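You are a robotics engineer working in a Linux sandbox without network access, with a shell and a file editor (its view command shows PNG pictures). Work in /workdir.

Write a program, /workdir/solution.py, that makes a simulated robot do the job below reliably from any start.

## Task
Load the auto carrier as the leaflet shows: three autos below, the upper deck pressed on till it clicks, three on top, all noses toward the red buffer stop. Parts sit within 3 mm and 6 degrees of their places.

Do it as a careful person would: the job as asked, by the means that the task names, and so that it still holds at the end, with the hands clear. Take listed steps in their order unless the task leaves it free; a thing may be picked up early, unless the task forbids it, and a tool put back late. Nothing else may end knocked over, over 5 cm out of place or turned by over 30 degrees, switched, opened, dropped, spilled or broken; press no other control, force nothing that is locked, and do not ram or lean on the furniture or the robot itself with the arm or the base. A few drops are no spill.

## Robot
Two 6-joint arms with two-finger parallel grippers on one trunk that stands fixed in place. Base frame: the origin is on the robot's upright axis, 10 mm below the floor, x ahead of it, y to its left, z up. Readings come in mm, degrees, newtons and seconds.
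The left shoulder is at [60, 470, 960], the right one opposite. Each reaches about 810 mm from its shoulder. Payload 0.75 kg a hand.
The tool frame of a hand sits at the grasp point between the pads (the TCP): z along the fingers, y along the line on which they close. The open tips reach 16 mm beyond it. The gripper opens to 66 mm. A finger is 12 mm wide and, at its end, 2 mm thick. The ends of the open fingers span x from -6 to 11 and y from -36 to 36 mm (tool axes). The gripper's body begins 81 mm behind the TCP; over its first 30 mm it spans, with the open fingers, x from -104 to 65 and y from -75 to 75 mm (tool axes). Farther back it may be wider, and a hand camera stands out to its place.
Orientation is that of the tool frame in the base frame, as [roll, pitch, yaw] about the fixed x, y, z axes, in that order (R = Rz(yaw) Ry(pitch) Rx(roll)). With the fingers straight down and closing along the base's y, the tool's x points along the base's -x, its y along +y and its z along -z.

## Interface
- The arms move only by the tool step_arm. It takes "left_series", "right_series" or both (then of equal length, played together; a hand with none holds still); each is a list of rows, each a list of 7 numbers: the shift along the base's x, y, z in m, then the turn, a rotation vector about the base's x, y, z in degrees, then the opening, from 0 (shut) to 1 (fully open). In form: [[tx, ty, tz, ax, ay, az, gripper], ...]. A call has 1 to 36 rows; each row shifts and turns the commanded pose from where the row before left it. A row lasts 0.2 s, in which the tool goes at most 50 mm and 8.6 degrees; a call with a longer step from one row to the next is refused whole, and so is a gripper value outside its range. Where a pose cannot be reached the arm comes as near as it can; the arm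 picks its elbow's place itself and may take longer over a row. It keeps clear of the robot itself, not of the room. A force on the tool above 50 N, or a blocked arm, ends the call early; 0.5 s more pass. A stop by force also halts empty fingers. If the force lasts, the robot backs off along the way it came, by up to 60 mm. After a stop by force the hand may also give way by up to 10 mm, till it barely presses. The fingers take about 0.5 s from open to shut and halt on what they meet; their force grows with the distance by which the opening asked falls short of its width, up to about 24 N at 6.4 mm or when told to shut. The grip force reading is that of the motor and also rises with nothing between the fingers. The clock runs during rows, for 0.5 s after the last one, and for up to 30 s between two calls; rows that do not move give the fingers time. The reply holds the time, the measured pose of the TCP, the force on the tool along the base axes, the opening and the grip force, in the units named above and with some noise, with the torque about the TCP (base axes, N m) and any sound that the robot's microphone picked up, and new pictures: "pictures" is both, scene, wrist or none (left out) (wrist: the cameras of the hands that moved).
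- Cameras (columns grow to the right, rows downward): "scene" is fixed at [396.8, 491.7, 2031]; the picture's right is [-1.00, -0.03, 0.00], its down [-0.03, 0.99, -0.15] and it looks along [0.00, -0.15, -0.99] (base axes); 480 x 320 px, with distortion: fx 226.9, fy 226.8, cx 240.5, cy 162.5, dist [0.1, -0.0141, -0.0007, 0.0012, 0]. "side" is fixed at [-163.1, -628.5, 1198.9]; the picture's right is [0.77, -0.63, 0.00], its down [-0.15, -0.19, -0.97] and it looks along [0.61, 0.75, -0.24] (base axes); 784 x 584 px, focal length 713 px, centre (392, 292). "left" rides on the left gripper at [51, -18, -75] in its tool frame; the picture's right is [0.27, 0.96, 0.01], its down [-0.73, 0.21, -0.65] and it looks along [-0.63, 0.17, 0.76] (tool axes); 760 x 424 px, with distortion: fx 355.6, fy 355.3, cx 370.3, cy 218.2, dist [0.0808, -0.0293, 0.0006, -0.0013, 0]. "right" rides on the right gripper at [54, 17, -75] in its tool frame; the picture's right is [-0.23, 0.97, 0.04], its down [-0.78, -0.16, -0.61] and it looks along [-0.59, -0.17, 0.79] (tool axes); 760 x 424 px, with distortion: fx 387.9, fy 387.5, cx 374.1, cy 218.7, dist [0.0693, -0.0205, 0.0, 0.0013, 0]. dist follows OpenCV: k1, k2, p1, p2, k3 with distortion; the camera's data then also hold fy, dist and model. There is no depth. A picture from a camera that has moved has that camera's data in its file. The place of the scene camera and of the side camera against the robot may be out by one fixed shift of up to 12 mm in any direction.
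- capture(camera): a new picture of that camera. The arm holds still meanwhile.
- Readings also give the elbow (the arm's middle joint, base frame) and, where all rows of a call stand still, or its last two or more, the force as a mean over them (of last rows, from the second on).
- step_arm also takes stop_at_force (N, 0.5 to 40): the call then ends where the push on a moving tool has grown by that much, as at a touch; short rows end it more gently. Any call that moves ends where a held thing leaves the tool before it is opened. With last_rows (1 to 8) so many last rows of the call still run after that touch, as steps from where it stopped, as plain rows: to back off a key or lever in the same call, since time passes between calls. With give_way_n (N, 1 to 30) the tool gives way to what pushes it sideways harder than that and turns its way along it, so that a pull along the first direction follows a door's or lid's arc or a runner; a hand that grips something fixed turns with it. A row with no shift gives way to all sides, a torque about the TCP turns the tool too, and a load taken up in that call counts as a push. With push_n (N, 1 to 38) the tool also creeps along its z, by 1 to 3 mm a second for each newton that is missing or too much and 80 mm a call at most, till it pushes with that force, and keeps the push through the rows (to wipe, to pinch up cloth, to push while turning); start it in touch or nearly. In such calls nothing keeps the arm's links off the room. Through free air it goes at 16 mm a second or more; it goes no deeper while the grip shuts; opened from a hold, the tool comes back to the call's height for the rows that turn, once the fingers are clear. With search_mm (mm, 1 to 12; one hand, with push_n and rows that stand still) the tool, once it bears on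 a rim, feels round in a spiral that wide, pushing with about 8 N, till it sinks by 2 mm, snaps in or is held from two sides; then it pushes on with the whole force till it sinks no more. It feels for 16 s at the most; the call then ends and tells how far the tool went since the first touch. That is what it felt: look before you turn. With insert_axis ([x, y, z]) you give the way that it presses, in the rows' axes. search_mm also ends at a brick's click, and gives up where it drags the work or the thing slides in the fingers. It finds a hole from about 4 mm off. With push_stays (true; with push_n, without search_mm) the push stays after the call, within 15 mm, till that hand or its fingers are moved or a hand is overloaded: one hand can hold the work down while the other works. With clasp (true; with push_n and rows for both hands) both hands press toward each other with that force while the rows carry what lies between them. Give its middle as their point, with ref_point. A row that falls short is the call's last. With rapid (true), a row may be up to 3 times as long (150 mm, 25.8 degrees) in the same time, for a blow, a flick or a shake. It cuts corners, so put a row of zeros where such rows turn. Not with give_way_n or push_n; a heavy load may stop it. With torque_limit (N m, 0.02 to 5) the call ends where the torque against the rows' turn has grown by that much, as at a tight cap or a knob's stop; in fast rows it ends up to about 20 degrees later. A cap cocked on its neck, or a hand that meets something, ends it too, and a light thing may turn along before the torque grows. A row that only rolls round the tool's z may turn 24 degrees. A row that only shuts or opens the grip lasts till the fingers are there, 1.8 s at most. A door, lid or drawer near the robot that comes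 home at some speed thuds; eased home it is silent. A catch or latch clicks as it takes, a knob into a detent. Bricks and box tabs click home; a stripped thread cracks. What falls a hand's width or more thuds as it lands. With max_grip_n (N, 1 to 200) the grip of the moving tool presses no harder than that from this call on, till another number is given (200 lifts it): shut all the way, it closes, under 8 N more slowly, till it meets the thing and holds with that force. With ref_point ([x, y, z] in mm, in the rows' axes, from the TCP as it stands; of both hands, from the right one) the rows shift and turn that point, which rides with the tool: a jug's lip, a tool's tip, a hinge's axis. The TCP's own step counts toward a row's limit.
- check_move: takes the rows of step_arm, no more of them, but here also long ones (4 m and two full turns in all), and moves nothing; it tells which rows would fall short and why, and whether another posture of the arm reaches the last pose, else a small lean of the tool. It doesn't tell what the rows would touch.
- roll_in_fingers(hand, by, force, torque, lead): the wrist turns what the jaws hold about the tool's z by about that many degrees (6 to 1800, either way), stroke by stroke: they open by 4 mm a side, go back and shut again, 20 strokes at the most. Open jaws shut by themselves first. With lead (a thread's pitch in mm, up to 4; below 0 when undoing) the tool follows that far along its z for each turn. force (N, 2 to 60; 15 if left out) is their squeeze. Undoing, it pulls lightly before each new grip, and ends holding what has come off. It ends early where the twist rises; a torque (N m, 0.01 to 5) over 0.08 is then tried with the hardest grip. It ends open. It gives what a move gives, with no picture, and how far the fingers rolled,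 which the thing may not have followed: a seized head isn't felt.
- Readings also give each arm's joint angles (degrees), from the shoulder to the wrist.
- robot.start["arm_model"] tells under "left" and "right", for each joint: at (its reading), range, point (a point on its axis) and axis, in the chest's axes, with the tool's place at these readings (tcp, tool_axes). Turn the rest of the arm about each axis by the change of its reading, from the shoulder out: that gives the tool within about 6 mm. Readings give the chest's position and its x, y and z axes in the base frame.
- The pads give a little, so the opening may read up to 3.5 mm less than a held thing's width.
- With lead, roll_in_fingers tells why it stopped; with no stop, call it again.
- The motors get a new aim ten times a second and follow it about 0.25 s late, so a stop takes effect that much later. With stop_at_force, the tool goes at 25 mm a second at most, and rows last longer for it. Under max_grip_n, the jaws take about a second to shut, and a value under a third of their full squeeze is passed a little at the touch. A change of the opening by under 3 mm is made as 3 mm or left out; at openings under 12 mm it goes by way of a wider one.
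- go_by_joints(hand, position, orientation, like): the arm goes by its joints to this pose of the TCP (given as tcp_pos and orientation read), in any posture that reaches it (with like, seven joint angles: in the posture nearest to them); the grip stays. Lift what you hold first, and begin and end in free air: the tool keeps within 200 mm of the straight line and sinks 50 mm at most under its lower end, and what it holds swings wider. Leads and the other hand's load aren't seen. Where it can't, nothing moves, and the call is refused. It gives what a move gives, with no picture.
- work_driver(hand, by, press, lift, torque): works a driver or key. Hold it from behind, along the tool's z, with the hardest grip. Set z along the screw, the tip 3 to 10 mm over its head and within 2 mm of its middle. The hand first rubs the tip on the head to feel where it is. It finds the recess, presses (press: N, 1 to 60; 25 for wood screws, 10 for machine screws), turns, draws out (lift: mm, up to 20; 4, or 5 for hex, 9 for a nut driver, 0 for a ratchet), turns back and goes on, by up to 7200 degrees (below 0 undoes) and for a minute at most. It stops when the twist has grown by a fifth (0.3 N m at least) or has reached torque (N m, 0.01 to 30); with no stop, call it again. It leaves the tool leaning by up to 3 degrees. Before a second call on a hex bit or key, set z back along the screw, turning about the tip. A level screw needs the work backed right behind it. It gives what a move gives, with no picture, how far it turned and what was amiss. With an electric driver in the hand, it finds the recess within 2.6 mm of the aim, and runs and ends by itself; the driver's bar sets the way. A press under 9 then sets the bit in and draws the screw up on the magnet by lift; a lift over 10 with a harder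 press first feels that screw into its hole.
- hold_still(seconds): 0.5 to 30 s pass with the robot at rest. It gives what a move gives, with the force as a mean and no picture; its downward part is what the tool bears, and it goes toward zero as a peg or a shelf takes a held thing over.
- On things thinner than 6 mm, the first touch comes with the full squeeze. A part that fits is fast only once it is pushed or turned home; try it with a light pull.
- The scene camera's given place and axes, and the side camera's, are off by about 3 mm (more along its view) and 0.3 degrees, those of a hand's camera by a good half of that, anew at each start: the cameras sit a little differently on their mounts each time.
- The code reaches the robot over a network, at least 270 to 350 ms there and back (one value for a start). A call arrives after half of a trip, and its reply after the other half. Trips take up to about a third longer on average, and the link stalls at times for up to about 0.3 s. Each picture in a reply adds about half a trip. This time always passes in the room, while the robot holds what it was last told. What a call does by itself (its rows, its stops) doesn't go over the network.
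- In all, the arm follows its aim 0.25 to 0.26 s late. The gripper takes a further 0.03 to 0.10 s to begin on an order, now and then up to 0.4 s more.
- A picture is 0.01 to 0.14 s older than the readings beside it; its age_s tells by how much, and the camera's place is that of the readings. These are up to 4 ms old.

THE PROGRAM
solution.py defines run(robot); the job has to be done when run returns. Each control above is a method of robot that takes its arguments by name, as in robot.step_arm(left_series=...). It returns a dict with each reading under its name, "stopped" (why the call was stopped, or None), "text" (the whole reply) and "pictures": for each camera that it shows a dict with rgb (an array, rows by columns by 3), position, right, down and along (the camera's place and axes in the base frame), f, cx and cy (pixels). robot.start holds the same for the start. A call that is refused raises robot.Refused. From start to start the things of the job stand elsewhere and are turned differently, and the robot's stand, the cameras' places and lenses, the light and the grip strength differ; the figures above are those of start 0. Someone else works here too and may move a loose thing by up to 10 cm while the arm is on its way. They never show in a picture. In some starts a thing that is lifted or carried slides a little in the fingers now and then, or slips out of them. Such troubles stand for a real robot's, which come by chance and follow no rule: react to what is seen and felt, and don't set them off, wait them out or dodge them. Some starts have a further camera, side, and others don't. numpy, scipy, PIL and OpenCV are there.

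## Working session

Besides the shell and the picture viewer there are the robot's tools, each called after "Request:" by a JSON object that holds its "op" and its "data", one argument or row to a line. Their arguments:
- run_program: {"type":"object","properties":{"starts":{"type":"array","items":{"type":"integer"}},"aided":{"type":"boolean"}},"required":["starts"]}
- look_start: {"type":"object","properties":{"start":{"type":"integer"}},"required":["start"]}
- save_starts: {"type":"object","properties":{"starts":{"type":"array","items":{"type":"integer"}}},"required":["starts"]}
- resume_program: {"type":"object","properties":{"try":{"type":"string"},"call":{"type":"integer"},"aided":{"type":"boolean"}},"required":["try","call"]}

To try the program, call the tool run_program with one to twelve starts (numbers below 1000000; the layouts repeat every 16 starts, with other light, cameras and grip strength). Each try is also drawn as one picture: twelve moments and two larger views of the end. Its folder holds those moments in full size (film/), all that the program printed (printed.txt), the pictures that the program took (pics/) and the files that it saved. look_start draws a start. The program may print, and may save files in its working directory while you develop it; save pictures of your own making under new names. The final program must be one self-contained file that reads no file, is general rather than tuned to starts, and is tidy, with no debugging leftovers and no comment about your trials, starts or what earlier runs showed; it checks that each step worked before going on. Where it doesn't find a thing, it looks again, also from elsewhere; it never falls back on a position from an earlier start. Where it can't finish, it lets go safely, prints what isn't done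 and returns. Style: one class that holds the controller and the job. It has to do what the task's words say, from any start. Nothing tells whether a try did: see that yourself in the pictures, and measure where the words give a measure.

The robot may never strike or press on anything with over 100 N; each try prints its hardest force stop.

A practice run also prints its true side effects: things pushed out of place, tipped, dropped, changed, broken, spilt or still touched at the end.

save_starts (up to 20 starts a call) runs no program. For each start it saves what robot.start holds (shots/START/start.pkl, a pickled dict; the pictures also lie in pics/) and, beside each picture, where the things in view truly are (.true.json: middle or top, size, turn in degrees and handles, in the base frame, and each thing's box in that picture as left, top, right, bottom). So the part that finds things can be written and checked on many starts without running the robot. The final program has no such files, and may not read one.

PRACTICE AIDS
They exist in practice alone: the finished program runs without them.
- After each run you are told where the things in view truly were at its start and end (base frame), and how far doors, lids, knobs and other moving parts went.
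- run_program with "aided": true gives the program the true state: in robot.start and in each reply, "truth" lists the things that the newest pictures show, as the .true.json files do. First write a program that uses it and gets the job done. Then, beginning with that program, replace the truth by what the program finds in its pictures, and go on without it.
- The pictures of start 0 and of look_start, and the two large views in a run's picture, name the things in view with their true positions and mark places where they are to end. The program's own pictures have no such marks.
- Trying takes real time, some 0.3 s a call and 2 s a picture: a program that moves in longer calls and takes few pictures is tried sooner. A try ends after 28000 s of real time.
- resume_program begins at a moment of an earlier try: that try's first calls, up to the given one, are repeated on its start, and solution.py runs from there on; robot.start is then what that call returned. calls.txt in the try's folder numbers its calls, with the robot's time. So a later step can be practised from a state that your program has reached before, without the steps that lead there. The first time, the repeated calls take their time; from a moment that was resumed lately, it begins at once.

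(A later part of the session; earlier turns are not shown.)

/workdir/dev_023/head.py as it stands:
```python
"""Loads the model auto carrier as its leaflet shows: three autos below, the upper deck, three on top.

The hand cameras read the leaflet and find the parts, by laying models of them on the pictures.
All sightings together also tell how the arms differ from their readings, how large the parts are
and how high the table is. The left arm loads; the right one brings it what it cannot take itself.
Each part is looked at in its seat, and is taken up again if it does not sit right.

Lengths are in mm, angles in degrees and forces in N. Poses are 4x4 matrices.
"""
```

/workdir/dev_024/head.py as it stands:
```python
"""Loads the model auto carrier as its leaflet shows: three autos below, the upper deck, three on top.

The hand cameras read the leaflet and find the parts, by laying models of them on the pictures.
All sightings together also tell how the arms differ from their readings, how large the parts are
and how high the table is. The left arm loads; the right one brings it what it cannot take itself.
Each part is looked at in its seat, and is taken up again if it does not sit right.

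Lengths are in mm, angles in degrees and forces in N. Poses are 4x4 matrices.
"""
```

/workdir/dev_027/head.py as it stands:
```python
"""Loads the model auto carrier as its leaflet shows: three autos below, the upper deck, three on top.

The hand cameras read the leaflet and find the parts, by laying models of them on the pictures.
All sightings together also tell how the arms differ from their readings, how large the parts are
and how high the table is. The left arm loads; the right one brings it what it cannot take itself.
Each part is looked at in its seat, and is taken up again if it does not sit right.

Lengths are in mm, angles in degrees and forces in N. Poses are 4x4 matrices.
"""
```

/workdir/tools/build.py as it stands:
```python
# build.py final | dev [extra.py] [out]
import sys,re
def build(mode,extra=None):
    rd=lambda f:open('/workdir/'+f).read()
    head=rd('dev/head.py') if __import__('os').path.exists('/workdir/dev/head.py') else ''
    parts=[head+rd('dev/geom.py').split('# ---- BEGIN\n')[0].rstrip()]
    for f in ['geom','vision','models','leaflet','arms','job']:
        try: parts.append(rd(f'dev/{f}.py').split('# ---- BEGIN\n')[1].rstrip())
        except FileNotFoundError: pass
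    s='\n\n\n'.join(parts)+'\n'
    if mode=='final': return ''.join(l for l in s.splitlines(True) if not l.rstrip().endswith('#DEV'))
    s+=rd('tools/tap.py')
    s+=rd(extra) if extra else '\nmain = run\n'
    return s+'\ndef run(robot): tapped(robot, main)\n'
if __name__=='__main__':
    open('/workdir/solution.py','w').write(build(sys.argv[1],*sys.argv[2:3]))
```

Request:
{"op": "resume_program", "data": {
  "try": "027_start93",
  "call": 276,
  "aided": true
}}

```text
start 93: the program ran to its end; ended at 921 s after 100 calls; force stops 0; side effects: none; picture: runs/030_start93/film.png
truly, at the start (base frame, mm): auto carrier middle [466.0, 274.0, 824.0], turned -3.0 degrees; red model coupe middle [360.0, -55.0, 817.0], turned 146.0 degrees; orange model wagon middle [400.0, -295.0, 817.0], turned 105.0 degrees; yellow model pickup middle [408.0, -208.0, 817.0], turned -153.0 degrees; blue model van middle [378.0, -149.0, 817.0], turned -38.0 degrees; white model coupe middle [322.0, -248.0, 817.0], turned -127.0 degrees; teal model wagon middle [425.0, -90.0, 817.0], turned 58.0 degrees; upper deck middle [494.0, -115.0, 822.0], turned -105.0 degrees; board of autos middle [409.0, -170.0, 805.0], turned -95.0 degrees; model auto transporter middle [586.0, -310.0, 904.0], turned -97.0 degrees; painting stand middle [586.0, -310.0, 864.0], turned -97.0 degrees; tweezer leg middle [632.0, -144.0, 807.0], turned to -0.0 degrees (shut 0.0, open 3.0); steel tweezers middle [640.0, -145.0, 804.0], turned 172.0 degrees; rod tube stopper middle [668.0, -24.0, 811.0], turned 88.0 degrees; sliding door of the long model boxcar middle [624.0, 201.0, 834.0], slid to 0.0 (shut 0.0, open 24.0); blue round brush middle [698.0, 10.0, 808.0], turned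 1.0 degrees
truly, at the end (base frame, mm): auto carrier middle [467.0, 275.0, 824.0], turned -2.0 degrees; red model coupe middle [392.0, 279.0, 848.0], turned -2.0 degrees; orange model wagon middle [467.0, 275.0, 849.0], turned -3.0 degrees; yellow model pickup middle [541.0, 272.0, 849.0], turned -3.0 degrees; blue model van middle [392.0, 278.0, 871.0], turned -3.0 degrees; white model coupe middle [466.0, 275.0, 872.0], turned -3.0 degrees; teal model wagon middle [541.0, 273.0, 873.0], turned -2.0 degrees; upper deck middle [467.0, 275.0, 854.0], turned -2.0 degrees; board of autos middle [411.0, -172.0, 805.0], turned -95.0 degrees; model auto transporter middle [586.0, -310.0, 904.0], turned -97.0 degrees; painting stand middle [586.0, -310.0, 864.0], turned -97.0 degrees; auto carrier leaflet middle [470.0, 586.0, 931.0], turned -94.0 degrees; kit box lid middle [567.0, -581.0, 849.0], turned -99.0 degrees; sliding door of the long model boxcar middle [624.0, 201.0, 834.0], slid to 0.0 (shut 0.0, open 24.0); kit box middle [567.0, -581.0, 831.0], turned -99.0 degrees; tweezer leg middle [632.0, -144.0, 807.0], turned to -0.0 degrees (shut 0.0, open 3.0)
truly, parts that move: tweezer leg turns from 0 (shut) to 3 (open) degrees: -0 at the start, -0 to -0 on the way, -0 at the end; sliding door of the long model boxcar slides from 0 (shut) to 24 (open) mm: 0 at the start, 0 to 0 on the way, 0 at the end; plain end truck of the long model boxcar turns from -15 (shut) to 15 (open) degrees: 0 at the start, 0 to 0 on the way, 0 at the end; brake end truck of the long model boxcar turns from -15 (shut) to 15 (open) degrees: -0 at the start, -0 to -0 on the way, -0 at the end; inner plain end wheelset of the long model boxcar turns from 0 (shut) to 360 (open) degrees: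 1.5 at the start, 1.5 to 1.5 on the way, 1.5 at the end
pick left teal side 90 [340.  35. 810.]
pick left teal side 180 [451.   6. 817.]
Setback: the teal wagon has slipped out of the fingers.
pick left teal side 0 [372. -19. 804.]
pick left teal side 0 [529. 272. 863.]
loaded
calls 100 pics 26 real 240 cpu 23
```

```bash
cd /workdir; python3 tools/build.py final; diff solution.py dev_027/solution_027.py; awk 'length>120' solution.py | wc -l; python3 -m py_compile solution.py; grep -nE "open\(|imwrite|pickle|truth|DEV|note\(|np\.save|np\.load" solution.py
```

```text
344,349d343
< def camouflage(view, body, T):
<     """How much the picture has the body's first paint all around it as well, from 0 to 1."""
<     ring = (outline(view, body, T, 9) - outline(view, body, T, 3)) & view.clear
<     return likeness(tone(view.smooth[ring > 0]), body.paints[0]).sum() / (ring.sum() + 1)
< 
< 
843,844d836
< # With more of its paint around it, a fit is a patch of some larger thing. Wood is too like the other paints for that.
< MOST_CAMOUFLAGE = {"red": 0.2, "teal": 0.12, "blue": 0.12}
1106,1107d1097
<             fits = [found for found in fits
<                     if found.score > 0.4 or camouflage(view, BODIES[name], found.pose) < MOST_CAMOUFLAGE.get(name, 1)]
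1743,1744d1732
<             if name not in (left.held, right.held):
<                 self.forget(name)
0
```

Request:
{"op": "run_program", "data": {
  "starts": [103,104,105,106,107,108,109,110,111,112,113,114]
}}

```text
start 103: the program ran to its end; ended at 709 s after 296 calls; force stops 0; side effects: none; picture: runs/031_start103/film.png
truly, at the start (base frame, mm): auto carrier middle [447.0, 225.0, 815.0], turned 107.0 degrees; red model coupe middle [465.0, -250.0, 809.0], turned -124.0 degrees; orange model wagon middle [405.0, -59.0, 809.0], turned -69.0 degrees; yellow model pickup middle [464.0, -49.0, 809.0], turned 91.0 degrees; blue model van middle [473.0, -153.0, 809.0], turned -89.0 degrees; white model coupe middle [400.0, -228.0, 809.0], turned 130.0 degrees; teal model wagon middle [420.0, -135.0, 809.0], turned -82.0 degrees; upper deck middle [543.0, -176.0, 814.0], turned 104.0 degrees; board of autos middle [474.0, -145.0, 798.0], turned -87.0 degrees; sliding door of the long model boxcar middle [608.0, 191.0, 827.0], slid to -0.0 (shut 0.0, open 25.0); long model boxcar middle [624.0, 193.0, 823.0], turned -82.0 degrees; plain end truck of the long model boxcar middle [633.0, 130.0, 804.0], turned to 0.0 degrees (shut -15.0, open 15.0)
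truly, at the end (base frame, mm): auto carrier middle [449.0, 223.0, 815.0], turned 107.0 degrees; red model coupe middle [470.0, 154.0, 838.0], turned 106.0 degrees; orange model wagon middle [449.0, 224.0, 838.0], turned 107.0 degrees; yellow model pickup middle [428.0, 293.0, 838.0], turned 107.0 degrees; blue model van middle [470.0, 154.0, 861.0], turned 107.0 degrees; white model coupe middle [449.0, 223.0, 861.0], turned 107.0 degrees; teal model wagon middle [429.0, 293.0, 861.0], turned 107.0 degrees; upper deck middle [449.0, 223.0, 843.0], turned 107.0 degrees; board of autos middle [473.0, -145.0, 798.0], turned -87.0 degrees; auto carrier leaflet middle [382.0, 613.0, 917.0], turned -76.0 degrees; model auto transporter middle [686.0, -280.0, 896.0], turned -123.0 degrees; sliding door of the long model boxcar middle [608.0, 191.0, 827.0], slid to -0.0 (shut 0.0, open 25.0)
truly, parts that move: sliding door of the long model boxcar slides from 0 (shut) to 25 (open) mm: -0 at the start, -0 to -0 on the way, -0 at the end; plain end truck of the long model boxcar turns from -15 (shut) to 15 (open) degrees: 0 at the start, 0 to 0 on the way, 0 at the end; brake end truck of the long model boxcar turns from -15 (shut) to 15 (open) degrees: -0 at the start, -0 to -0 on the way, -0 at the end; tweezer leg turns from 0 (shut) to 3 (open) degrees: -0 at the start, -0 to -0 on the way, -0 at the end; inner brake end wheelset of the long model boxcar turns from 0 (shut) to 360 (open) degrees: 0 at the start, 0 to 0 on the way, 0 at the end; outer brake end wheelset of the long model boxcar turns from 0 (shut) to 360 (open) degrees: 0 at the start, 0 to 0 on the way, 0 at the end; inner plain end wheelset of the long model boxcar turns from 0 (shut) to 360 (open)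 degrees: 0 at the start, 0 to 0 on the way, 0 at the end; outer plain end wheelset of the long model boxcar turns from 0 (shut) to 360 (open) degrees: 0 at the start, 0 to 0 on the way, 0 at the end
Setback: the red coupe is not where it was.
Setback: the red coupe has slipped out of the fingers.
Setback: the teal wagon has slipped out of the fingers.
The carrier is loaded.

start 104: the program ran to its end; ended at 712 s after 233 calls; force stops 0; side effects: none; picture: runs/031_start104/film.png
truly, at the start (base frame, mm): auto carrier middle [393.0, 156.0, 827.0], turned 97.0 degrees; red model coupe middle [424.0, -280.0, 820.0], turned 97.0 degrees; orange model wagon middle [447.0, -172.0, 820.0], turned 125.0 degrees; yellow model pickup middle [468.0, -263.0, 820.0], turned 99.0 degrees; blue model van middle [356.0, -119.0, 820.0], turned 114.0 degrees; white model coupe middle [358.0, -202.0, 820.0], turned 121.0 degrees; teal model wagon middle [482.0, -77.0, 820.0], turned 161.0 degrees; upper deck middle [517.0, -227.0, 826.0], turned -81.0 degrees; board of autos middle [440.0, -189.0, 809.0], turned -76.0 degrees; sliding door of the long model boxcar middle [577.0, 170.0, 839.0], slid to -0.0 (shut 0.0, open 25.0); long model boxcar middle [593.0, 172.0, 835.0], turned -85.0 degrees; plain end truck of the long model boxcar middle [599.0, 106.0, 815.0], turned to 0.0 degrees (shut -15.0, open 15.0); brake end truck of the long model boxcar middle [587.0, 237.0, 815.0], turned to -0.0 degrees (shut -15.0, open 15.0); roofwalk model boxcar middle [631.0, 160.0, 836.0], turned -85.0 degrees; model auto transporter middle [641.0, -309.0, 902.0], turned -90.0 degrees; tweezer leg middle [645.0, -114.0, 811.0], turned to -0.0 degrees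 (shut 0.0, open 3.0)
truly, at the end (base frame, mm): auto carrier middle [393.0, 156.0, 827.0], turned 97.0 degrees; red model coupe middle [402.0, 79.0, 852.0], turned 97.0 degrees; orange model wagon middle [392.0, 156.0, 852.0], turned 97.0 degrees; yellow model pickup middle [383.0, 233.0, 852.0], turned 96.0 degrees; blue model van middle [356.0, -118.0, 821.0], turned 115.0 degrees; white model coupe middle [359.0, -201.0, 821.0], turned 121.0 degrees; teal model wagon middle [483.0, -76.0, 821.0], turned 160.0 degrees; upper deck middle [580.0, -225.0, 826.0], turned -95.0 degrees; board of autos middle [443.0, -186.0, 809.0], turned -76.0 degrees; model auto transporter middle [641.0, -309.0, 902.0], turned -91.0 degrees; auto carrier leaflet middle [353.0, 607.0, 936.0], turned -83.0 degrees; painting stand middle [642.0, -309.0, 864.0], turned -91.0 degrees; sliding door of the long model boxcar middle [577.0, 170.0, 839.0], slid to -0.0 (shut 0.0, open 25.0); brake end truck of the long model boxcar middle [587.0, 237.0, 815.0], turned to -0.0 degrees (shut -15.0, open 15.0); long model boxcar middle [593.0, 172.0, 835.0], turned -85.0 degrees; mixing cup middle [507.0, 549.0, 822.0], turned -99.0 degrees
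truly, parts that move: sliding door of the long model boxcar slides from 0 (shut) to 25 (open) mm: -0 at the start, -0 to -0 on the way, -0 at the end; plain end truck of the long model boxcar turns from -15 (shut) to 15 (open) degrees: 0 at the start, 0 to 0 on the way, 0 at the end; brake end truck of the long model boxcar turns from -15 (shut) to 15 (open) degrees: -0 at the start, -0 to -0 on the way, -0 at the end; tweezer leg turns from 0 (shut) to 3 (open) degrees: -0 at the start, -0 to 0.1 on the way, 0.1 at the end; outer plain end wheelset of the long model boxcar turns from 0 (shut) to 360 (open) degrees: 0 at the start, 0 to 0 on the way, 0 at the end; inner brake end wheelset of the long model boxcar turns from 0 (shut) to 360 (open) degrees: 0 at the start, 0 to 0 on the way, 0 at the end; inner plain end wheelset of the long model boxcar turns from 0 (shut) to 360 (open) degrees: 0 at the start, 0 to 0 on the way, 0 at the end; outer brake end wheelset of the long model boxcar turns from 0 (shut) to 360 (open) degrees: 0 at the start, 0 to 0 on the way, 0 at the end
Setback: the deck has slipped out of the fingers.
Setback: there is no way to take the deck.
Setback: there is no way to take the deck.
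Setback: there is no way to take the deck.
Setback: there is no way to take the deck.
Setback: there is no way to take the deck.
Setback: there is no way to take the deck.
Setback: there is no way to take the deck.
Setback: there is no way to take the deck.
Setback: there is no way to take the deck.
Setback: there is no way to take the deck.
Setback: there is no way to take the deck.
Setback: there is no way to take the deck.
Setback: there is no way to take the deck.
Stopped, as the deck could not be put in its place. Not done: the upper deck, the autos on top.

start 105: the program ran to its end; ended at 655 s after 285 calls; force stops 0; side effects: none; picture: runs/031_start105/film.png
truly, at the start (base frame, mm): auto carrier middle [467.0, 260.0, 811.0], turned 106.0 degrees; red model coupe middle [521.0, -202.0, 806.0], turned -40.0 degrees; teal model wagon middle [440.0, -65.0, 805.0], turned 11.0 degrees; yellow model pickup middle [516.0, -137.0, 806.0], turned -29.0 degrees; blue model van middle [458.0, -190.0, 804.0], turned 8.0 degrees; white model coupe middle [430.0, 13.0, 806.0], turned 107.0 degrees; orange model wagon middle [484.0, -1.0, 806.0], turned -61.0 degrees; upper deck middle [571.0, -90.0, 810.0], turned 105.0 degrees; board of autos middle [517.0, -99.0, 795.0], turned -80.0 degrees; sliding door of the long model boxcar middle [620.0, 303.0, 824.0], slid to -0.0 (shut 0.0, open 25.0); long model boxcar middle [635.0, 306.0, 821.0], turned -79.0 degrees; plain end truck of the long model boxcar middle [648.0, 243.0, 801.0], turned to 0.0 degrees (shut -15.0, open 15.0); brake end truck of the long model boxcar middle [623.0, 369.0, 801.0], turned to 0.0 degrees (shut -15.0, open 15.0); roofwalk model boxcar middle [674.0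, 298.0, 820.0], turned -79.0 degrees; model auto transporter middle [722.0, -175.0, 893.0], turned -87.0 degrees; tweezer leg middle [677.0, -8.0, 796.0], turned to -0.0 degrees (shut 0.0, open 3.0)
truly, at the end (base frame, mm): auto carrier middle [468.0, 260.0, 811.0], turned 106.0 degrees; red model coupe middle [488.0, 193.0, 834.0], turned 106.0 degrees; teal model wagon middle [468.0, 261.0, 834.0], turned 106.0 degrees; yellow model pickup middle [448.0, 328.0, 834.0], turned 106.0 degrees; blue model van middle [487.0, 193.0, 856.0], turned 107.0 degrees; white model coupe middle [467.0, 260.0, 856.0], turned 107.0 degrees; orange model wagon middle [449.0, 328.0, 856.0], turned 106.0 degrees; upper deck middle [468.0, 260.0, 839.0], turned 106.0 degrees; board of autos middle [517.0, -99.0, 795.0], turned -80.0 degrees; auto carrier leaflet middle [383.0, 660.0, 924.0], turned -80.0 degrees; sliding door of the long model boxcar middle [620.0, 303.0, 824.0], slid to -0.0 (shut 0.0, open 25.0)
truly, parts that move: sliding door of the long model boxcar slides from 0 (shut) to 25 (open) mm: -0 at the start, -0 to -0 on the way, -0 at the end; plain end truck of the long model boxcar turns from -15 (shut) to 15 (open) degrees: 0 at the start, 0 to 0 on the way, 0 at the end; brake end truck of the long model boxcar turns from -15 (shut) to 15 (open) degrees: 0 at the start, 0 to 0 on the way, 0 at the end; tweezer leg turns from 0 (shut) to 3 (open) degrees: -0 at the start, -0 to -0 on the way, -0 at the end; outer plain end wheelset of the long model boxcar turns from 0 (shut) to 360 (open) degrees: 0 at the start, 0 to 0 on the way, 0 at the end; inner plain end wheelset of the long model boxcar turns from 0 (shut) to 360 (open) degrees: 0 at the start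, 0 to 0 on the way, 0 at the end; inner brake end wheelset of the long model boxcar turns from 0 (shut) to 360 (open) degrees: 0 at the start, 0 to 0 on the way, 0 at the end; outer brake end wheelset of the long model boxcar turns from 0 (shut) to 360 (open) degrees: 0 at the start, 0 to 0 on the way, 0 at the end
Setback: the yellow pickup is not where it was.
Setback: the deck is not where it was.
Setback: the deck is not where it was.
The carrier is loaded.

start 106: the program ran to its end; ended at 682 s after 310 calls; force stops 0; side effects: none; picture: runs/031_start106/film.png
truly, at the start (base frame, mm): auto carrier middle [501.0, 160.0, 822.0], turned 38.0 degrees; red model coupe middle [470.0, -294.0, 815.0], turned -31.0 degrees; orange model wagon middle [466.0, -204.0, 815.0], turned 110.0 degrees; yellow model pickup middle [534.0, -268.0, 815.0], turned -89.0 degrees; blue model van middle [476.0, -75.0, 815.0], turned 133.0 degrees; white model coupe middle [525.0, -145.0, 815.0], turned -73.0 degrees; teal model wagon middle [438.0, -116.0, 815.0], turned -61.0 degrees; upper deck middle [578.0, -192.0, 820.0], turned 93.0 degrees; board of autos middle [523.0, -176.0, 804.0], turned -82.0 degrees; sliding door of the long model boxcar middle [659.0, 172.0, 834.0], slid to -0.0 (shut 0.0, open 25.0); long model boxcar middle [676.0, 174.0, 831.0], turned -84.0 degrees; plain end truck of the long model boxcar middle [683.0, 108.0, 810.0], turned to 0.0 degrees (shut -15.0, open 15.0); brake end truck of the long model boxcar middle [668.0, 240.0, 810.0], turned to -0.0 degrees (shut -15.0, open 15.0); roofwalk model boxcar middle [714.0, 163.0, 829.0], turned -84.0 degrees
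truly, at the end (base frame, mm): auto carrier middle [501.0, 162.0, 822.0], turned 39.0 degrees; red model coupe middle [445.0, 116.0, 845.0], turned 40.0 degrees; orange model wagon middle [501.0, 161.0, 846.0], turned 39.0 degrees; yellow model pickup middle [556.0, 206.0, 846.0], turned 40.0 degrees; blue model van middle [445.0, 116.0, 867.0], turned 39.0 degrees; white model coupe middle [501.0, 161.0, 868.0], turned 39.0 degrees; teal model wagon middle [556.0, 206.0, 869.0], turned 39.0 degrees; upper deck middle [501.0, 161.0, 850.0], turned -141.0 degrees; auto carrier leaflet middle [413.0, 558.0, 928.0], turned -81.0 degrees; board of autos middle [523.0, -176.0, 804.0], turned -82.0 degrees
truly, parts that move: sliding door of the long model boxcar slides from 0 (shut) to 25 (open) mm: -0 at the start, -0 to -0 on the way, -0 at the end; plain end truck of the long model boxcar turns from -15 (shut) to 15 (open) degrees: 0 at the start, 0 to 0 on the way, 0 at the end; brake end truck of the long model boxcar turns from -15 (shut) to 15 (open) degrees: -0 at the start, -0 to -0 on the way, -0 at the end; tweezer leg turns from 0 (shut) to 3 (open) degrees: -0 at the start, -0 to -0 on the way, -0 at the end; outer plain end wheelset of the long model boxcar turns from 0 (shut) to 360 (open) degrees: 0 at the start, 0 to 0 on the way, 0 at the end; inner plain end wheelset of the long model boxcar turns from 0 (shut) to 360 (open) degrees: 0 at the start, 0 to 0 on the way, 0 at the end; outer brake end wheelset of the heavily chipped mo turns from 0 (shut) to 360 (open) degrees: 0 at the start, 0 to 0 on the way, 0 at the end
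Setback: the orange wagon is not where it was.
The carrier is loaded.

start 107: the program ran to its end; ended at 700 s after 289 calls; force stops 0; side effects: none; picture: runs/031_start107/film.png
truly, at the start (base frame, mm): auto carrier middle [450.0, 283.0, 817.0], turned -105.0 degrees; red model coupe middle [346.0, -94.0, 810.0], turned -142.0 degrees; teal model wagon middle [360.0, 48.0, 810.0], turned 18.0 degrees; yellow model pickup middle [428.0, -184.0, 810.0], turned -137.0 degrees; blue model van middle [356.0, -162.0, 810.0], turned 82.0 degrees; white model coupe middle [414.0, -116.0, 810.0], turned -111.0 degrees; orange model wagon middle [362.0, -34.0, 810.0], turned 170.0 degrees; upper deck middle [501.0, -34.0, 815.0], turned 78.0 degrees; board of autos middle [420.0, -65.0, 798.0], turned -93.0 degrees; model auto transporter middle [619.0, -202.0, 891.0], turned -94.0 degrees; tweezer leg middle [624.0, -33.0, 800.0], turned to -0.0 degrees (shut 0.0, open 3.0); painting stand middle [619.0, -202.0, 854.0], turned -94.0 degrees; steel tweezers middle [631.0, -32.0, 797.0], turned -173.0 degrees; rod tube stopper middle [659.0, 36.0, 804.0], turned 5.0 degrees; blue round brush middle [688.0, 69.0, 801.0], turned 1.0 degrees; plain end truck of the long model boxcar middle [626.0, 197.0, 805.0], turned to 0.0 degrees (shut -15.0, open 15.0)
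truly, at the end (base frame, mm): auto carrier middle [453.0, 282.0, 817.0], turned -105.0 degrees; red model coupe middle [472.0, 356.0, 842.0], turned -105.0 degrees; teal model wagon middle [453.0, 282.0, 842.0], turned -105.0 degrees; yellow model pickup middle [433.0, 207.0, 842.0], turned -105.0 degrees; blue model van middle [472.0, 356.0, 866.0], turned -105.0 degrees; white model coupe middle [452.0, 282.0, 866.0], turned -105.0 degrees; orange model wagon middle [433.0, 207.0, 866.0], turned -105.0 degrees; upper deck middle [453.0, 282.0, 847.0], turned -105.0 degrees; model auto transporter middle [619.0, -202.0, 891.0], turned -94.0 degrees; board of autos middle [420.0, -65.0, 798.0], turned -92.0 degrees; painting stand middle [619.0, -202.0, 854.0], turned -94.0 degrees; sliding door of the long model boxcar middle [614.0, 261.0, 827.0], slid to -0.0 (shut 0.0, open 24.0); kit box lid middle [631.0, -518.0, 843.0], turned -55.0 degrees; long model boxcar middle [630.0, 260.0, 824.0], turned -94.0 degrees
truly, parts that move: tweezer leg turns from 0 (shut) to 3 (open) degrees: -0 at the start, -0 to -0 on the way, -0 at the end; plain end truck of the long model boxcar turns from -15 (shut) to 15 (open) degrees: 0 at the start, 0 to 0 on the way, 0 at the end; brake end truck of the long model boxcar turns from -15 (shut) to 15 (open) degrees: -0 at the start, -0 to -0 on the way, -0 at the end; outer brake end wheelset of the long model boxcar turns from 0 (shut) to 360 (open) degrees: 0 at the start, 0 to 0 on the way, 0 at the end; outer brake end wheelset of the roofwalk model box turns from 0 (shut) to 360 (open) degrees: 0 at the start, 0 to 0 on the way, 0 at the end; sliding door of the long model boxcar slides from 0 (shut) to 24 (open) mm: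 -0 at the start, -0 to -0 on the way, -0 at the end; inner brake end wheelset of the long model boxcar turns from 0 (shut) to 360 (open) degrees: 0 at the start, 0 to 0 on the way, 0 at the end; inner plain end wheelset of the long model boxcar turns from 0 (shut) to 360 (open) degrees: 0 at the start, 0 to 0 on the way, 0 at the end
Setback: the yellow pickup has slipped out of the fingers.
Setback: the white coupe has slipped out of the fingers.
Setback: the white coupe is not where it was.
The carrier is loaded.

start 108: the program ran to its end; ended at 571 s after 253 calls; force stops 0; side effects: none; picture: runs/031_start108/film.png
truly, at the start (base frame, mm): auto carrier middle [491.0, 179.0, 820.0], turned -127.0 degrees; red model coupe middle [369.0, -32.0, 815.0], turned 73.0 degrees; orange model wagon middle [412.0, -275.0, 815.0], turned -20.0 degrees; yellow model pickup middle [411.0, -30.0, 815.0], turned -85.0 degrees; blue model van middle [439.0, -118.0, 815.0], turned 105.0 degrees; white model coupe middle [460.0, -213.0, 815.0], turned 171.0 degrees; teal model wagon middle [397.0, -127.0, 815.0], turned 94.0 degrees; upper deck middle [516.0, -129.0, 820.0], turned 99.0 degrees; board of autos middle [456.0, -138.0, 804.0], turned -81.0 degrees; sliding door of the long model boxcar middle [675.0, 166.0, 834.0], slid to -0.0 (shut 0.0, open 26.0); long model boxcar middle [691.0, 164.0, 830.0], turned -98.0 degrees; plain end truck of the long model boxcar middle [682.0, 98.0, 810.0], turned to 0.0 degrees (shut -15.0, open 15.0); outer plain end wheelset of the long model boxcar middle [681.0, 89.0, 809.0], turned to 0.0 degrees (shut 0.0, open 360.0); tweezer leg middle [646.0, -129.0, 805.0], turned to -0.0 degrees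 (shut 0.0, open 3.0); model auto transporter middle [678.0, -322.0, 890.0], turned -91.0 degrees; brake end truck of the long model boxcar middle [700.0, 229.0, 810.0], turned to 0.0 degrees (shut -15.0, open 15.0)
truly, at the end (base frame, mm): auto carrier middle [492.0, 179.0, 820.0], turned -126.0 degrees; red model coupe middle [533.0, 236.0, 843.0], turned -126.0 degrees; orange model wagon middle [493.0, 179.0, 843.0], turned -126.0 degrees; yellow model pickup middle [451.0, 122.0, 843.0], turned -126.0 degrees; blue model van middle [534.0, 236.0, 865.0], turned -126.0 degrees; white model coupe middle [492.0, 179.0, 865.0], turned -127.0 degrees; teal model wagon middle [450.0, 122.0, 865.0], turned -126.0 degrees; upper deck middle [492.0, 179.0, 848.0], turned -126.0 degrees; board of autos middle [457.0, -140.0, 804.0], turned -81.0 degrees; model auto transporter middle [678.0, -322.0, 890.0], turned -91.0 degrees; auto carrier leaflet middle [550.0, 565.0, 927.0], turned -98.0 degrees
truly, parts that move: sliding door of the long model boxcar slides from 0 (shut) to 26 (open) mm: -0 at the start, -0 to -0 on the way, -0 at the end; plain end truck of the long model boxcar turns from -15 (shut) to 15 (open) degrees: 0 at the start, 0 to 0 on the way, 0 at the end; outer plain end wheelset of the long model boxcar turns from 0 (shut) to 360 (open) degrees: 0 at the start, 0 to 0 on the way, 0 at the end; tweezer leg turns from 0 (shut) to 3 (open) degrees: -0 at the start, -0 to -0 on the way, -0 at the end; brake end truck of the long model boxcar turns from -15 (shut) to 15 (open) degrees: 0 at the start, 0 to 0 on the way, 0 at the end; inner brake end wheelset of the long model boxcar turns from 0 (shut) to 360 (open) degrees: 0 at the start, 0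 to 0 on the way, 0 at the end; inner plain end wheelset of the long model boxcar turns from 0 (shut) to 360 (open) degrees: 0 at the start, 0 to 0 on the way, 0 at the end; outer brake end wheelset of the long model boxcar turns from 0 (shut) to 360 (open) degrees: 0 at the start, 0 to 0 on the way, 0 at the end
The carrier is loaded.

start 109: the program ran to its end; ended at 628 s after 269 calls; force stops 0; side effects: none; picture: runs/031_start109/film.png
truly, at the start (base frame, mm): auto carrier middle [466.0, 274.0, 824.0], turned -3.0 degrees; red model coupe middle [360.0, -55.0, 817.0], turned 146.0 degrees; orange model wagon middle [400.0, -295.0, 817.0], turned 105.0 degrees; yellow model pickup middle [408.0, -208.0, 817.0], turned -153.0 degrees; blue model van middle [378.0, -149.0, 817.0], turned -38.0 degrees; white model coupe middle [322.0, -248.0, 817.0], turned -127.0 degrees; teal model wagon middle [425.0, -90.0, 817.0], turned 58.0 degrees; upper deck middle [494.0, -116.0, 822.0], turned -105.0 degrees; board of autos middle [409.0, -170.0, 805.0], turned -95.0 degrees; model auto transporter middle [586.0, -310.0, 904.0], turned -97.0 degrees; painting stand middle [586.0, -310.0, 864.0], turned -97.0 degrees; tweezer leg middle [632.0, -144.0, 807.0], turned to -0.0 degrees (shut 0.0, open 3.0); steel tweezers middle [640.0, -145.0, 804.0], turned 172.0 degrees; rod tube stopper middle [668.0, -24.0, 811.0], turned 88.0 degrees; sliding door of the long model boxcar middle [624.0, 201.0, 834.0], slid to 0.0 (shut 0.0, open 24.0); plain end truck of the long model boxcar middle [636.0, 137.0, 811.0], turned to 0.0 degrees (shut -15.0, open 15.0)
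truly, at the end (base frame, mm): auto carrier middle [467.0, 273.0, 824.0], turned -3.0 degrees; red model coupe middle [393.0, 277.0, 848.0], turned -3.0 degrees; orange model wagon middle [467.0, 273.0, 849.0], turned -3.0 degrees; yellow model pickup middle [541.0, 270.0, 849.0], turned -3.0 degrees; blue model van middle [392.0, 277.0, 871.0], turned -3.0 degrees; white model coupe middle [466.0, 273.0, 872.0], turned -3.0 degrees; teal model wagon middle [541.0, 269.0, 873.0], turned -3.0 degrees; upper deck middle [467.0, 273.0, 854.0], turned -3.0 degrees; board of autos middle [409.0, -170.0, 805.0], turned -95.0 degrees; model auto transporter middle [586.0, -310.0, 904.0], turned -97.0 degrees; painting stand middle [586.0, -310.0, 864.0], turned -97.0 degrees; auto carrier leaflet middle [470.0, 586.0, 931.0], turned -94.0 degrees; kit box lid middle [567.0, -581.0, 849.0], turned -99.0 degrees; kit box middle [567.0, -581.0, 831.0], turned -99.0 degrees; sliding door of the long model boxcar middle [624.0, 201.0, 834.0], slid to 0.0 (shut 0.0, open 24.0)
truly, parts that move: tweezer leg turns from 0 (shut) to 3 (open) degrees: -0 at the start, -0 to -0 on the way, -0 at the end; sliding door of the long model boxcar slides from 0 (shut) to 24 (open) mm: 0 at the start, 0 to 0 on the way, 0 at the end; plain end truck of the long model boxcar turns from -15 (shut) to 15 (open) degrees: 0 at the start, 0 to 0 on the way, 0 at the end; brake end truck of the long model boxcar turns from -15 (shut) to 15 (open) degrees: -0 at the start, -0 to -0 on the way, 0 at the end; outer brake end wheelset of the heavily chipped mo turns from 0 (shut) to 360 (open) degrees: 0 at the start, 0 to 0 on the way, 0 at the end; inner plain end wheelset of the long model boxcar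 turns from 0 (shut) to 360 (open) degrees: 1.5 at the start, -7 to 1.5 on the way, -5.4 at the end; outer plain end wheelset of the long model boxcar turns from 0 (shut) to 360 (open) degrees: -7.1 at the start, -7.1 to -5.5 on the way, -5.5 at the end
The carrier is loaded.

start 110: the program ran to its end; ended at 645 s after 269 calls; force stops 0; side effects: none; picture: runs/031_start110/film.png
truly, at the start (base frame, mm): auto carrier middle [468.0, 225.0, 826.0], turned -5.0 degrees; red model coupe middle [321.0, -71.0, 817.0], turned -41.0 degrees; orange model wagon middle [321.0, -150.0, 819.0], turned 46.0 degrees; yellow model pickup middle [362.0, -230.0, 819.0], turned -156.0 degrees; blue model van middle [300.0, -236.0, 819.0], turned 109.0 degrees; white model coupe middle [339.0, 28.0, 818.0], turned 26.0 degrees; teal model wagon middle [388.0, -14.0, 819.0], turned -85.0 degrees; upper deck middle [482.0, -59.0, 824.0], turned -117.0 degrees; board of autos middle [398.0, -120.0, 808.0], turned -96.0 degrees; model auto transporter middle [591.0, -229.0, 893.0], turned -97.0 degrees; painting stand middle [591.0, -229.0, 859.0], turned -97.0 degrees; tweezer leg middle [595.0, -75.0, 810.0], turned to -0.0 degrees (shut 0.0, open 3.0); steel tweezers middle [602.0, -78.0, 806.0], turned 161.0 degrees
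truly, at the end (base frame, mm): auto carrier middle [468.0, 225.0, 826.0], turned -5.0 degrees; red model coupe middle [399.0, 231.0, 848.0], turned -4.0 degrees; orange model wagon middle [467.0, 226.0, 848.0], turned -6.0 degrees; yellow model pickup middle [537.0, 219.0, 849.0], turned -6.0 degrees; blue model van middle [398.0, 232.0, 869.0], turned -5.0 degrees; white model coupe middle [468.0, 225.0, 870.0], turned -4.0 degrees; teal model wagon middle [537.0, 219.0, 871.0], turned -5.0 degrees; upper deck middle [468.0, 225.0, 853.0], turned -5.0 degrees; board of autos middle [398.0, -121.0, 808.0], turned -96.0 degrees; model auto transporter middle [591.0, -229.0, 893.0], turned -97.0 degrees; kit box lid middle [531.0, -510.0, 852.0], turned -63.0 degrees; kit box middle [531.0, -510.0, 834.0], turned -63.0 degrees; painting stand middle [591.0, -229.0, 859.0], turned -97.0 degrees; resin floor casting middle [662.0, -305.0, 807.0], turned -101.0 degrees
truly, parts that move: tweezer leg turns from 0 (shut) to 3 (open) degrees: -0 at the start, -0 to -0 on the way, -0 at the end; sliding door of the long model boxcar slides from 0 (shut) to 26 (open) mm: 0 at the start, 0 to 0 on the way, 0 at the end; plain end truck of the long model boxcar turns from -15 (shut) to 15 (open) degrees: 0 at the start, 0 to 0 on the way, 0 at the end; inner plain end wheelset of the long model boxcar turns from 0 (shut) to 360 (open) degrees: 0 at the start, 0 to 0 on the way, 0 at the end; brake end truck of the long model boxcar turns from -15 (shut) to 15 (open) degrees: 0 at the start, 0 to 0 on the way, 0 at the end; outer plain end wheelset of the long model boxcar turns from 0 (shut) to 360 (open) degrees: 0 at the start, 0 to 0 on the way, 0 at the end; outer plain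 end wheelset of the roofwalk model box turns from 0 (shut) to 360 (open) degrees: 0 at the start, 0 to 0 on the way, 0 at the end; outer brake end wheelset of the heavily chipped mo turns from 0 (shut) to 360 (open) degrees: 0 at the start, 0 to 0 on the way, 0 at the end
The carrier is loaded.

start 111: the program ran to its end; ended at 1170 s after 487 calls; force stops 0; side effects: auto yellow on the floor; carrier hangs over the edge; picture: runs/031_start111/film.png
truly, at the start (base frame, mm): auto carrier middle [543.0, 137.0, 813.0], turned 21.0 degrees; red model coupe middle [455.0, -123.0, 806.0], turned 95.0 degrees; teal model wagon middle [409.0, -15.0, 806.0], turned 23.0 degrees; yellow model pickup middle [380.0, -133.0, 806.0], turned 78.0 degrees; blue model van middle [488.0, -17.0, 806.0], turned -157.0 degrees; white model coupe middle [424.0, -213.0, 806.0], turned -82.0 degrees; orange model wagon middle [371.0, -204.0, 806.0], turned 71.0 degrees; upper deck middle [514.0, -156.0, 810.0], turned -114.0 degrees; board of autos middle [449.0, -136.0, 795.0], turned -107.0 degrees; model auto transporter middle [620.0, -263.0, 890.0], turned -114.0 degrees
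truly, at the end (base frame, mm): auto carrier middle [392.0, 129.0, 810.0], turned 156.0 degrees; red model coupe middle [427.0, 44.0, 805.0], turned 69.0 degrees; teal model wagon middle [372.0, 141.0, 835.0], turned 146.0 degrees; yellow model pickup middle [18.0, 547.0, 0.0], turned -121.0 degrees; blue model van middle [318.0, 186.0, 844.0], turned -35.0 degrees; white model coupe middle [376.0, 146.0, 854.0], turned -35.0 degrees; orange model wagon middle [433.0, 106.0, 865.0], turned -35.0 degrees; upper deck middle [375.0, 140.0, 838.0], turned 145.0 degrees; board of autos middle [449.0, -135.0, 795.0], turned -107.0 degrees; model auto transporter middle [620.0, -263.0, 890.0], turned -114.0 degrees; painting stand middle [620.0, -263.0, 852.0], turned -114.0 degrees; kit box lid middle [578.0, -579.0, 839.0], turned -65.0 degrees
truly, parts that move: sliding door of the long model boxcar slides from 0 (shut) to 24 (open) mm: -0 at the start, -0 to -0 on the way, 0 at the end; plain end truck of the long model boxcar turns from -15 (shut) to 15 (open) degrees: 0 at the start, 0 to 4.7 on the way, 4.7 at the end; brake end truck of the long model boxcar turns from -15 (shut) to 15 (open) degrees: -0 at the start, -0 to 14.6 on the way, 14.6 at the end; tweezer leg turns from 0 (shut) to 3 (open) degrees: -0 at the start, -0 to -0 on the way, -0 at the end; outer plain end wheelset of the long model boxcar turns from 0 (shut) to 360 (open) degrees: 0 at the start, 0 to 21.5 on the way, 21.5 at the end; inner plain end wheelset of the long model boxcar turns from 0 (shut) to 360 (open) degrees: 0 at the start, 0 to 20.9 on the way, 20.9 at the end; plain end truck of the roofwalk model boxcar turns from -15 (shut) to 15 (open) degrees: 0 at the start, 0 to 2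 on the way, 2 at the end; outer plain end wheelset of the roofwalk model box turns from 0 (shut) to 360 (open) degrees: 0 at the start, 0 to 14.9 on the way, 14.9 at the end
Setback: the deck is not where it was put.
Setback: the deck is not to be seen.
Setback: something keeps the white coupe from its seat.
The carrier is loaded.

start 112: the program ran to its end; ended at 582 s after 251 calls; force stops 0; side effects: none; picture: runs/031_start112/film.png
truly, at the start (base frame, mm): auto carrier middle [455.0, 220.0, 833.0], turned -134.0 degrees; red model coupe middle [410.0, -77.0, 824.0], turned -50.0 degrees; teal model wagon middle [473.0, -16.0, 824.0], turned -115.0 degrees; yellow model pickup middle [403.0, -151.0, 824.0], turned 81.0 degrees; blue model van middle [441.0, -183.0, 824.0], turned 70.0 degrees; white model coupe middle [391.0, 33.0, 822.0], turned -70.0 degrees; orange model wagon middle [478.0, 52.0, 822.0], turned -50.0 degrees; upper deck middle [544.0, -156.0, 830.0], turned -71.0 degrees; board of autos middle [468.0, -82.0, 813.0], turned -81.0 degrees; sliding door of the long model boxcar middle [603.0, 300.0, 842.0], slid to 0.0 (shut 0.0, open 24.0); long model boxcar middle [619.0, 303.0, 838.0], turned -79.0 degrees; plain end truck of the long model boxcar middle [631.0, 240.0, 819.0], turned to 0.0 degrees (shut -15.0, open 15.0); roofwalk model boxcar middle [658.0, 295.0, 838.0], turned -79.0 degrees; model auto transporter middle [681.0, -150.0, 910.0], turned -74.0 degrees; brake end truck of the long model boxcar middle [607.0, 365.0, 819.0], turned to 0.0 degrees (shut -15.0, open 15.0); tweezer leg middle [661.0, 26.0, 814.0], turned to -0.0 degrees (shut 0.0, open 3.0)
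truly, at the end (base frame, mm): auto carrier middle [455.0, 220.0, 833.0], turned -134.0 degrees; red model coupe middle [509.0, 275.0, 859.0], turned -134.0 degrees; teal model wagon middle [455.0, 220.0, 858.0], turned -134.0 degrees; yellow model pickup middle [400.0, 165.0, 857.0], turned -135.0 degrees; blue model van middle [508.0, 276.0, 883.0], turned -135.0 degrees; white model coupe middle [455.0, 220.0, 882.0], turned -133.0 degrees; orange model wagon middle [400.0, 165.0, 881.0], turned -134.0 degrees; upper deck middle [455.0, 220.0, 863.0], turned -135.0 degrees; board of autos middle [469.0, -82.0, 813.0], turned -82.0 degrees; long model boxcar middle [619.0, 303.0, 838.0], turned -79.0 degrees; model auto transporter middle [681.0, -150.0, 910.0], turned -74.0 degrees
truly, parts that move: sliding door of the long model boxcar slides from 0 (shut) to 24 (open) mm: 0 at the start, 0 to 0 on the way, 0 at the end; plain end truck of the long model boxcar turns from -15 (shut) to 15 (open) degrees: 0 at the start, 0 to 0 on the way, 0 at the end; brake end truck of the long model boxcar turns from -15 (shut) to 15 (open) degrees: 0 at the start, 0 to 0 on the way, 0 at the end; tweezer leg turns from 0 (shut) to 3 (open) degrees: -0 at the start, -0 to -0 on the way, -0 at the end; outer brake end wheelset of the lightly chipped mo turns from 0 (shut) to 360 (open) degrees: -0 at the start, -0 to -0 on the way, -0 at the end; outer plain end wheelset of the long model boxcar turns from 0 (shut) to 360 (open) degrees: 0 at the start, 0 to 0 on the way, 0 at the end
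The carrier is loaded.

start 113: the program ran to its end; ended at 538 s after 238 calls; force stops 0; side effects: none; picture: runs/031_start113/film.png
truly, at the start (base frame, mm): auto carrier middle [538.0, 337.0, 824.0], turned -103.0 degrees; red model coupe middle [411.0, -3.0, 819.0], turned -16.0 degrees; orange model wagon middle [432.0, 76.0, 819.0], turned 78.0 degrees; yellow model pickup middle [384.0, 60.0, 819.0], turned 95.0 degrees; blue model van middle [379.0, -56.0, 819.0], turned 66.0 degrees; white model coupe middle [411.0, -155.0, 819.0], turned -172.0 degrees; teal model wagon middle [453.0, -122.0, 819.0], turned -15.0 degrees; upper deck middle [500.0, 0.0, 823.0], turned 93.0 degrees; board of autos middle [439.0, -27.0, 808.0], turned -85.0 degrees; model auto transporter middle [608.0, -166.0, 898.0], turned -104.0 degrees; painting stand middle [608.0, -166.0, 862.0], turned -104.0 degrees; tweezer leg middle [694.0, -8.0, 810.0], turned to -0.0 degrees (shut 0.0, open 3.0); rod tube stopper middle [691.0, 56.0, 813.0], turned 85.0 degrees; steel tweezers middle [701.0, -8.0, 807.0], turned -176.0 degrees; resin floor casting middle [710.0, -232.0, 808.0], turned -100.0 degrees
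truly, at the end (base frame, mm): auto carrier middle [540.0, 336.0, 824.0], turned -102.0 degrees; red model coupe middle [554.0, 402.0, 846.0], turned -102.0 degrees; orange model wagon middle [541.0, 336.0, 846.0], turned -102.0 degrees; yellow model pickup middle [527.0, 270.0, 846.0], turned -102.0 degrees; blue model van middle [555.0, 402.0, 867.0], turned -101.0 degrees; white model coupe middle [541.0, 336.0, 867.0], turned -102.0 degrees; teal model wagon middle [526.0, 270.0, 867.0], turned -102.0 degrees; upper deck middle [540.0, 336.0, 851.0], turned -102.0 degrees; model auto transporter middle [608.0, -166.0, 898.0], turned -104.0 degrees; kit box lid middle [574.0, -489.0, 853.0], turned -77.0 degrees; kit box middle [574.0, -489.0, 834.0], turned -77.0 degrees; board of autos middle [438.0, -29.0, 808.0], turned -84.0 degrees; painting stand middle [608.0, -166.0, 862.0], turned -104.0 degrees
truly, parts that move: tweezer leg turns from 0 (shut) to 3 (open) degrees: -0 at the start, -0 to -0 on the way, -0 at the end; sliding door of the long model boxcar slides from 0 (shut) to 25 (open) mm: 0 at the start, 0 to 0 on the way, 0 at the end; brake end truck of the long model boxcar turns from -15 (shut) to 15 (open) degrees: -0 at the start, -0 to -0 on the way, -0 at the end; plain end truck of the long model boxcar turns from -15 (shut) to 15 (open) degrees: 0 at the start, 0 to 0 on the way, 0 at the end; outer plain end wheelset of the long model boxcar turns from 0 (shut) to 360 (open) degrees: 0 at the start, 0 to 0 on the way, 0 at the end; outer plain end wheelset of the roofwalk model box turns from 0 (shut) to 360 (open) degrees: 0 at the start, 0 to 0 on the way, 0 at the end; outer brake end wheelset of the long model boxcar turns from 0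 (shut) to 360 (open) degrees: 0 at the start, 0 to 0 on the way, 0 at the end; inner brake end wheelset of the long model boxcar turns from 0 (shut) to 360 (open) degrees: 0 at the start, 0 to 0 on the way, 0 at the end
The carrier is loaded.

start 114: the program ran to its end; ended at 504 s after 199 calls; force stops 1, the hardest at 50 N; side effects: none; picture: runs/031_start114/film.png
truly, at the start (base frame, mm): auto carrier middle [468.0, 168.0, 822.0], turned -94.0 degrees; red model coupe middle [519.0, -277.0, 816.0], turned 179.0 degrees; orange model wagon middle [510.0, -186.0, 816.0], turned 113.0 degrees; yellow model pickup middle [460.0, -230.0, 816.0], turned 111.0 degrees; blue model van middle [439.0, -89.0, 816.0], turned 43.0 degrees; white model coupe middle [501.0, -71.0, 816.0], turned 129.0 degrees; teal model wagon middle [449.0, -159.0, 816.0], turned 37.0 degrees; upper deck middle [572.0, -147.0, 821.0], turned 100.0 degrees; sliding door of the long model boxcar middle [639.0, 190.0, 834.0], slid to 0.0 (shut 0.0, open 24.0); long model boxcar middle [654.0, 193.0, 830.0], turned -79.0 degrees; brake end truck of the long model boxcar middle [642.0, 255.0, 811.0], turned to -0.0 degrees (shut -15.0, open 15.0); plain end truck of the long model boxcar middle [667.0, 131.0, 811.0], turned to 0.0 degrees (shut -15.0, open 15.0); roofwalk model boxcar middle [693.0, 185.0, 831.0], turned -79.0 degrees; board of autos middle [511.0, -157.0, 805.0], turned -80.0 degrees
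truly, at the end (base frame, mm): auto carrier middle [468.0, 168.0, 822.0], turned -94.0 degrees; red model coupe middle [473.0, 241.0, 846.0], turned -93.0 degrees; orange model wagon middle [467.0, 168.0, 846.0], turned -93.0 degrees; yellow model pickup middle [463.0, 95.0, 846.0], turned -94.0 degrees; blue model van middle [437.0, -87.0, 816.0], turned 42.0 degrees; white model coupe middle [500.0, -69.0, 816.0], turned 129.0 degrees; teal model wagon middle [447.0, -157.0, 816.0], turned 37.0 degrees; upper deck middle [487.0, -166.0, 821.0], turned 45.0 degrees; board of autos middle [507.0, -154.0, 805.0], turned -81.0 degrees; auto carrier leaflet middle [377.0, 598.0, 931.0], turned -80.0 degrees; sliding door of the long model boxcar middle [639.0, 190.0, 834.0], slid to 0.0 (shut 0.0, open 24.0)
truly, parts that move: sliding door of the long model boxcar slides from 0 (shut) to 24 (open) mm: 0 at the start, 0 to 0 on the way, 0 at the end; brake end truck of the long model boxcar turns from -15 (shut) to 15 (open) degrees: -0 at the start, -0 to -0 on the way, -0 at the end; plain end truck of the long model boxcar turns from -15 (shut) to 15 (open) degrees: 0 at the start, 0 to 0 on the way, 0 at the end; tweezer leg turns from 0 (shut) to 3 (open) degrees: -0 at the start, -0 to -0 on the way, -0 at the end; inner brake end wheelset of the long model boxcar turns from 0 (shut) to 360 (open) degrees: 0 at the start, 0 to 0 on the way, 0 at the end; outer brake end wheelset of the long model boxcar turns from 0 (shut) to 360 (open) degrees: 0 at the start, 0 to 0 on the way, 0 at the end; inner plain end wheelset of the long model boxcar turns from 0 (shut) to 360 (open) degrees: 0 at the start, 0 to 0 on the way, 0 at the end; outer plain end wheelset of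 the long model boxcar turns from 0 (shut) to 360 (open) degrees: 0 at the start, 0 to 0 on the way, 0 at the end
Setback: the deck is not where it was.
Setback: the deck is not where it was.
Setback: the left arm was stopped on its way.
Setback: the deck is not where it was.
Setback: the right arm was stopped on its way.
Setback: the left hand has no free way.
Setback: the left hand has no free way.
Setback: the left hand has no free way.
Setback: the left hand has no free way.
Setback: the left hand has no free way.
Setback: the left hand has no free way.
Setback: the left hand has no free way.
Setback: the left hand has no free way.
Stopped, as the deck could not be put in its place. Not done: the upper deck, the autos on top.
```

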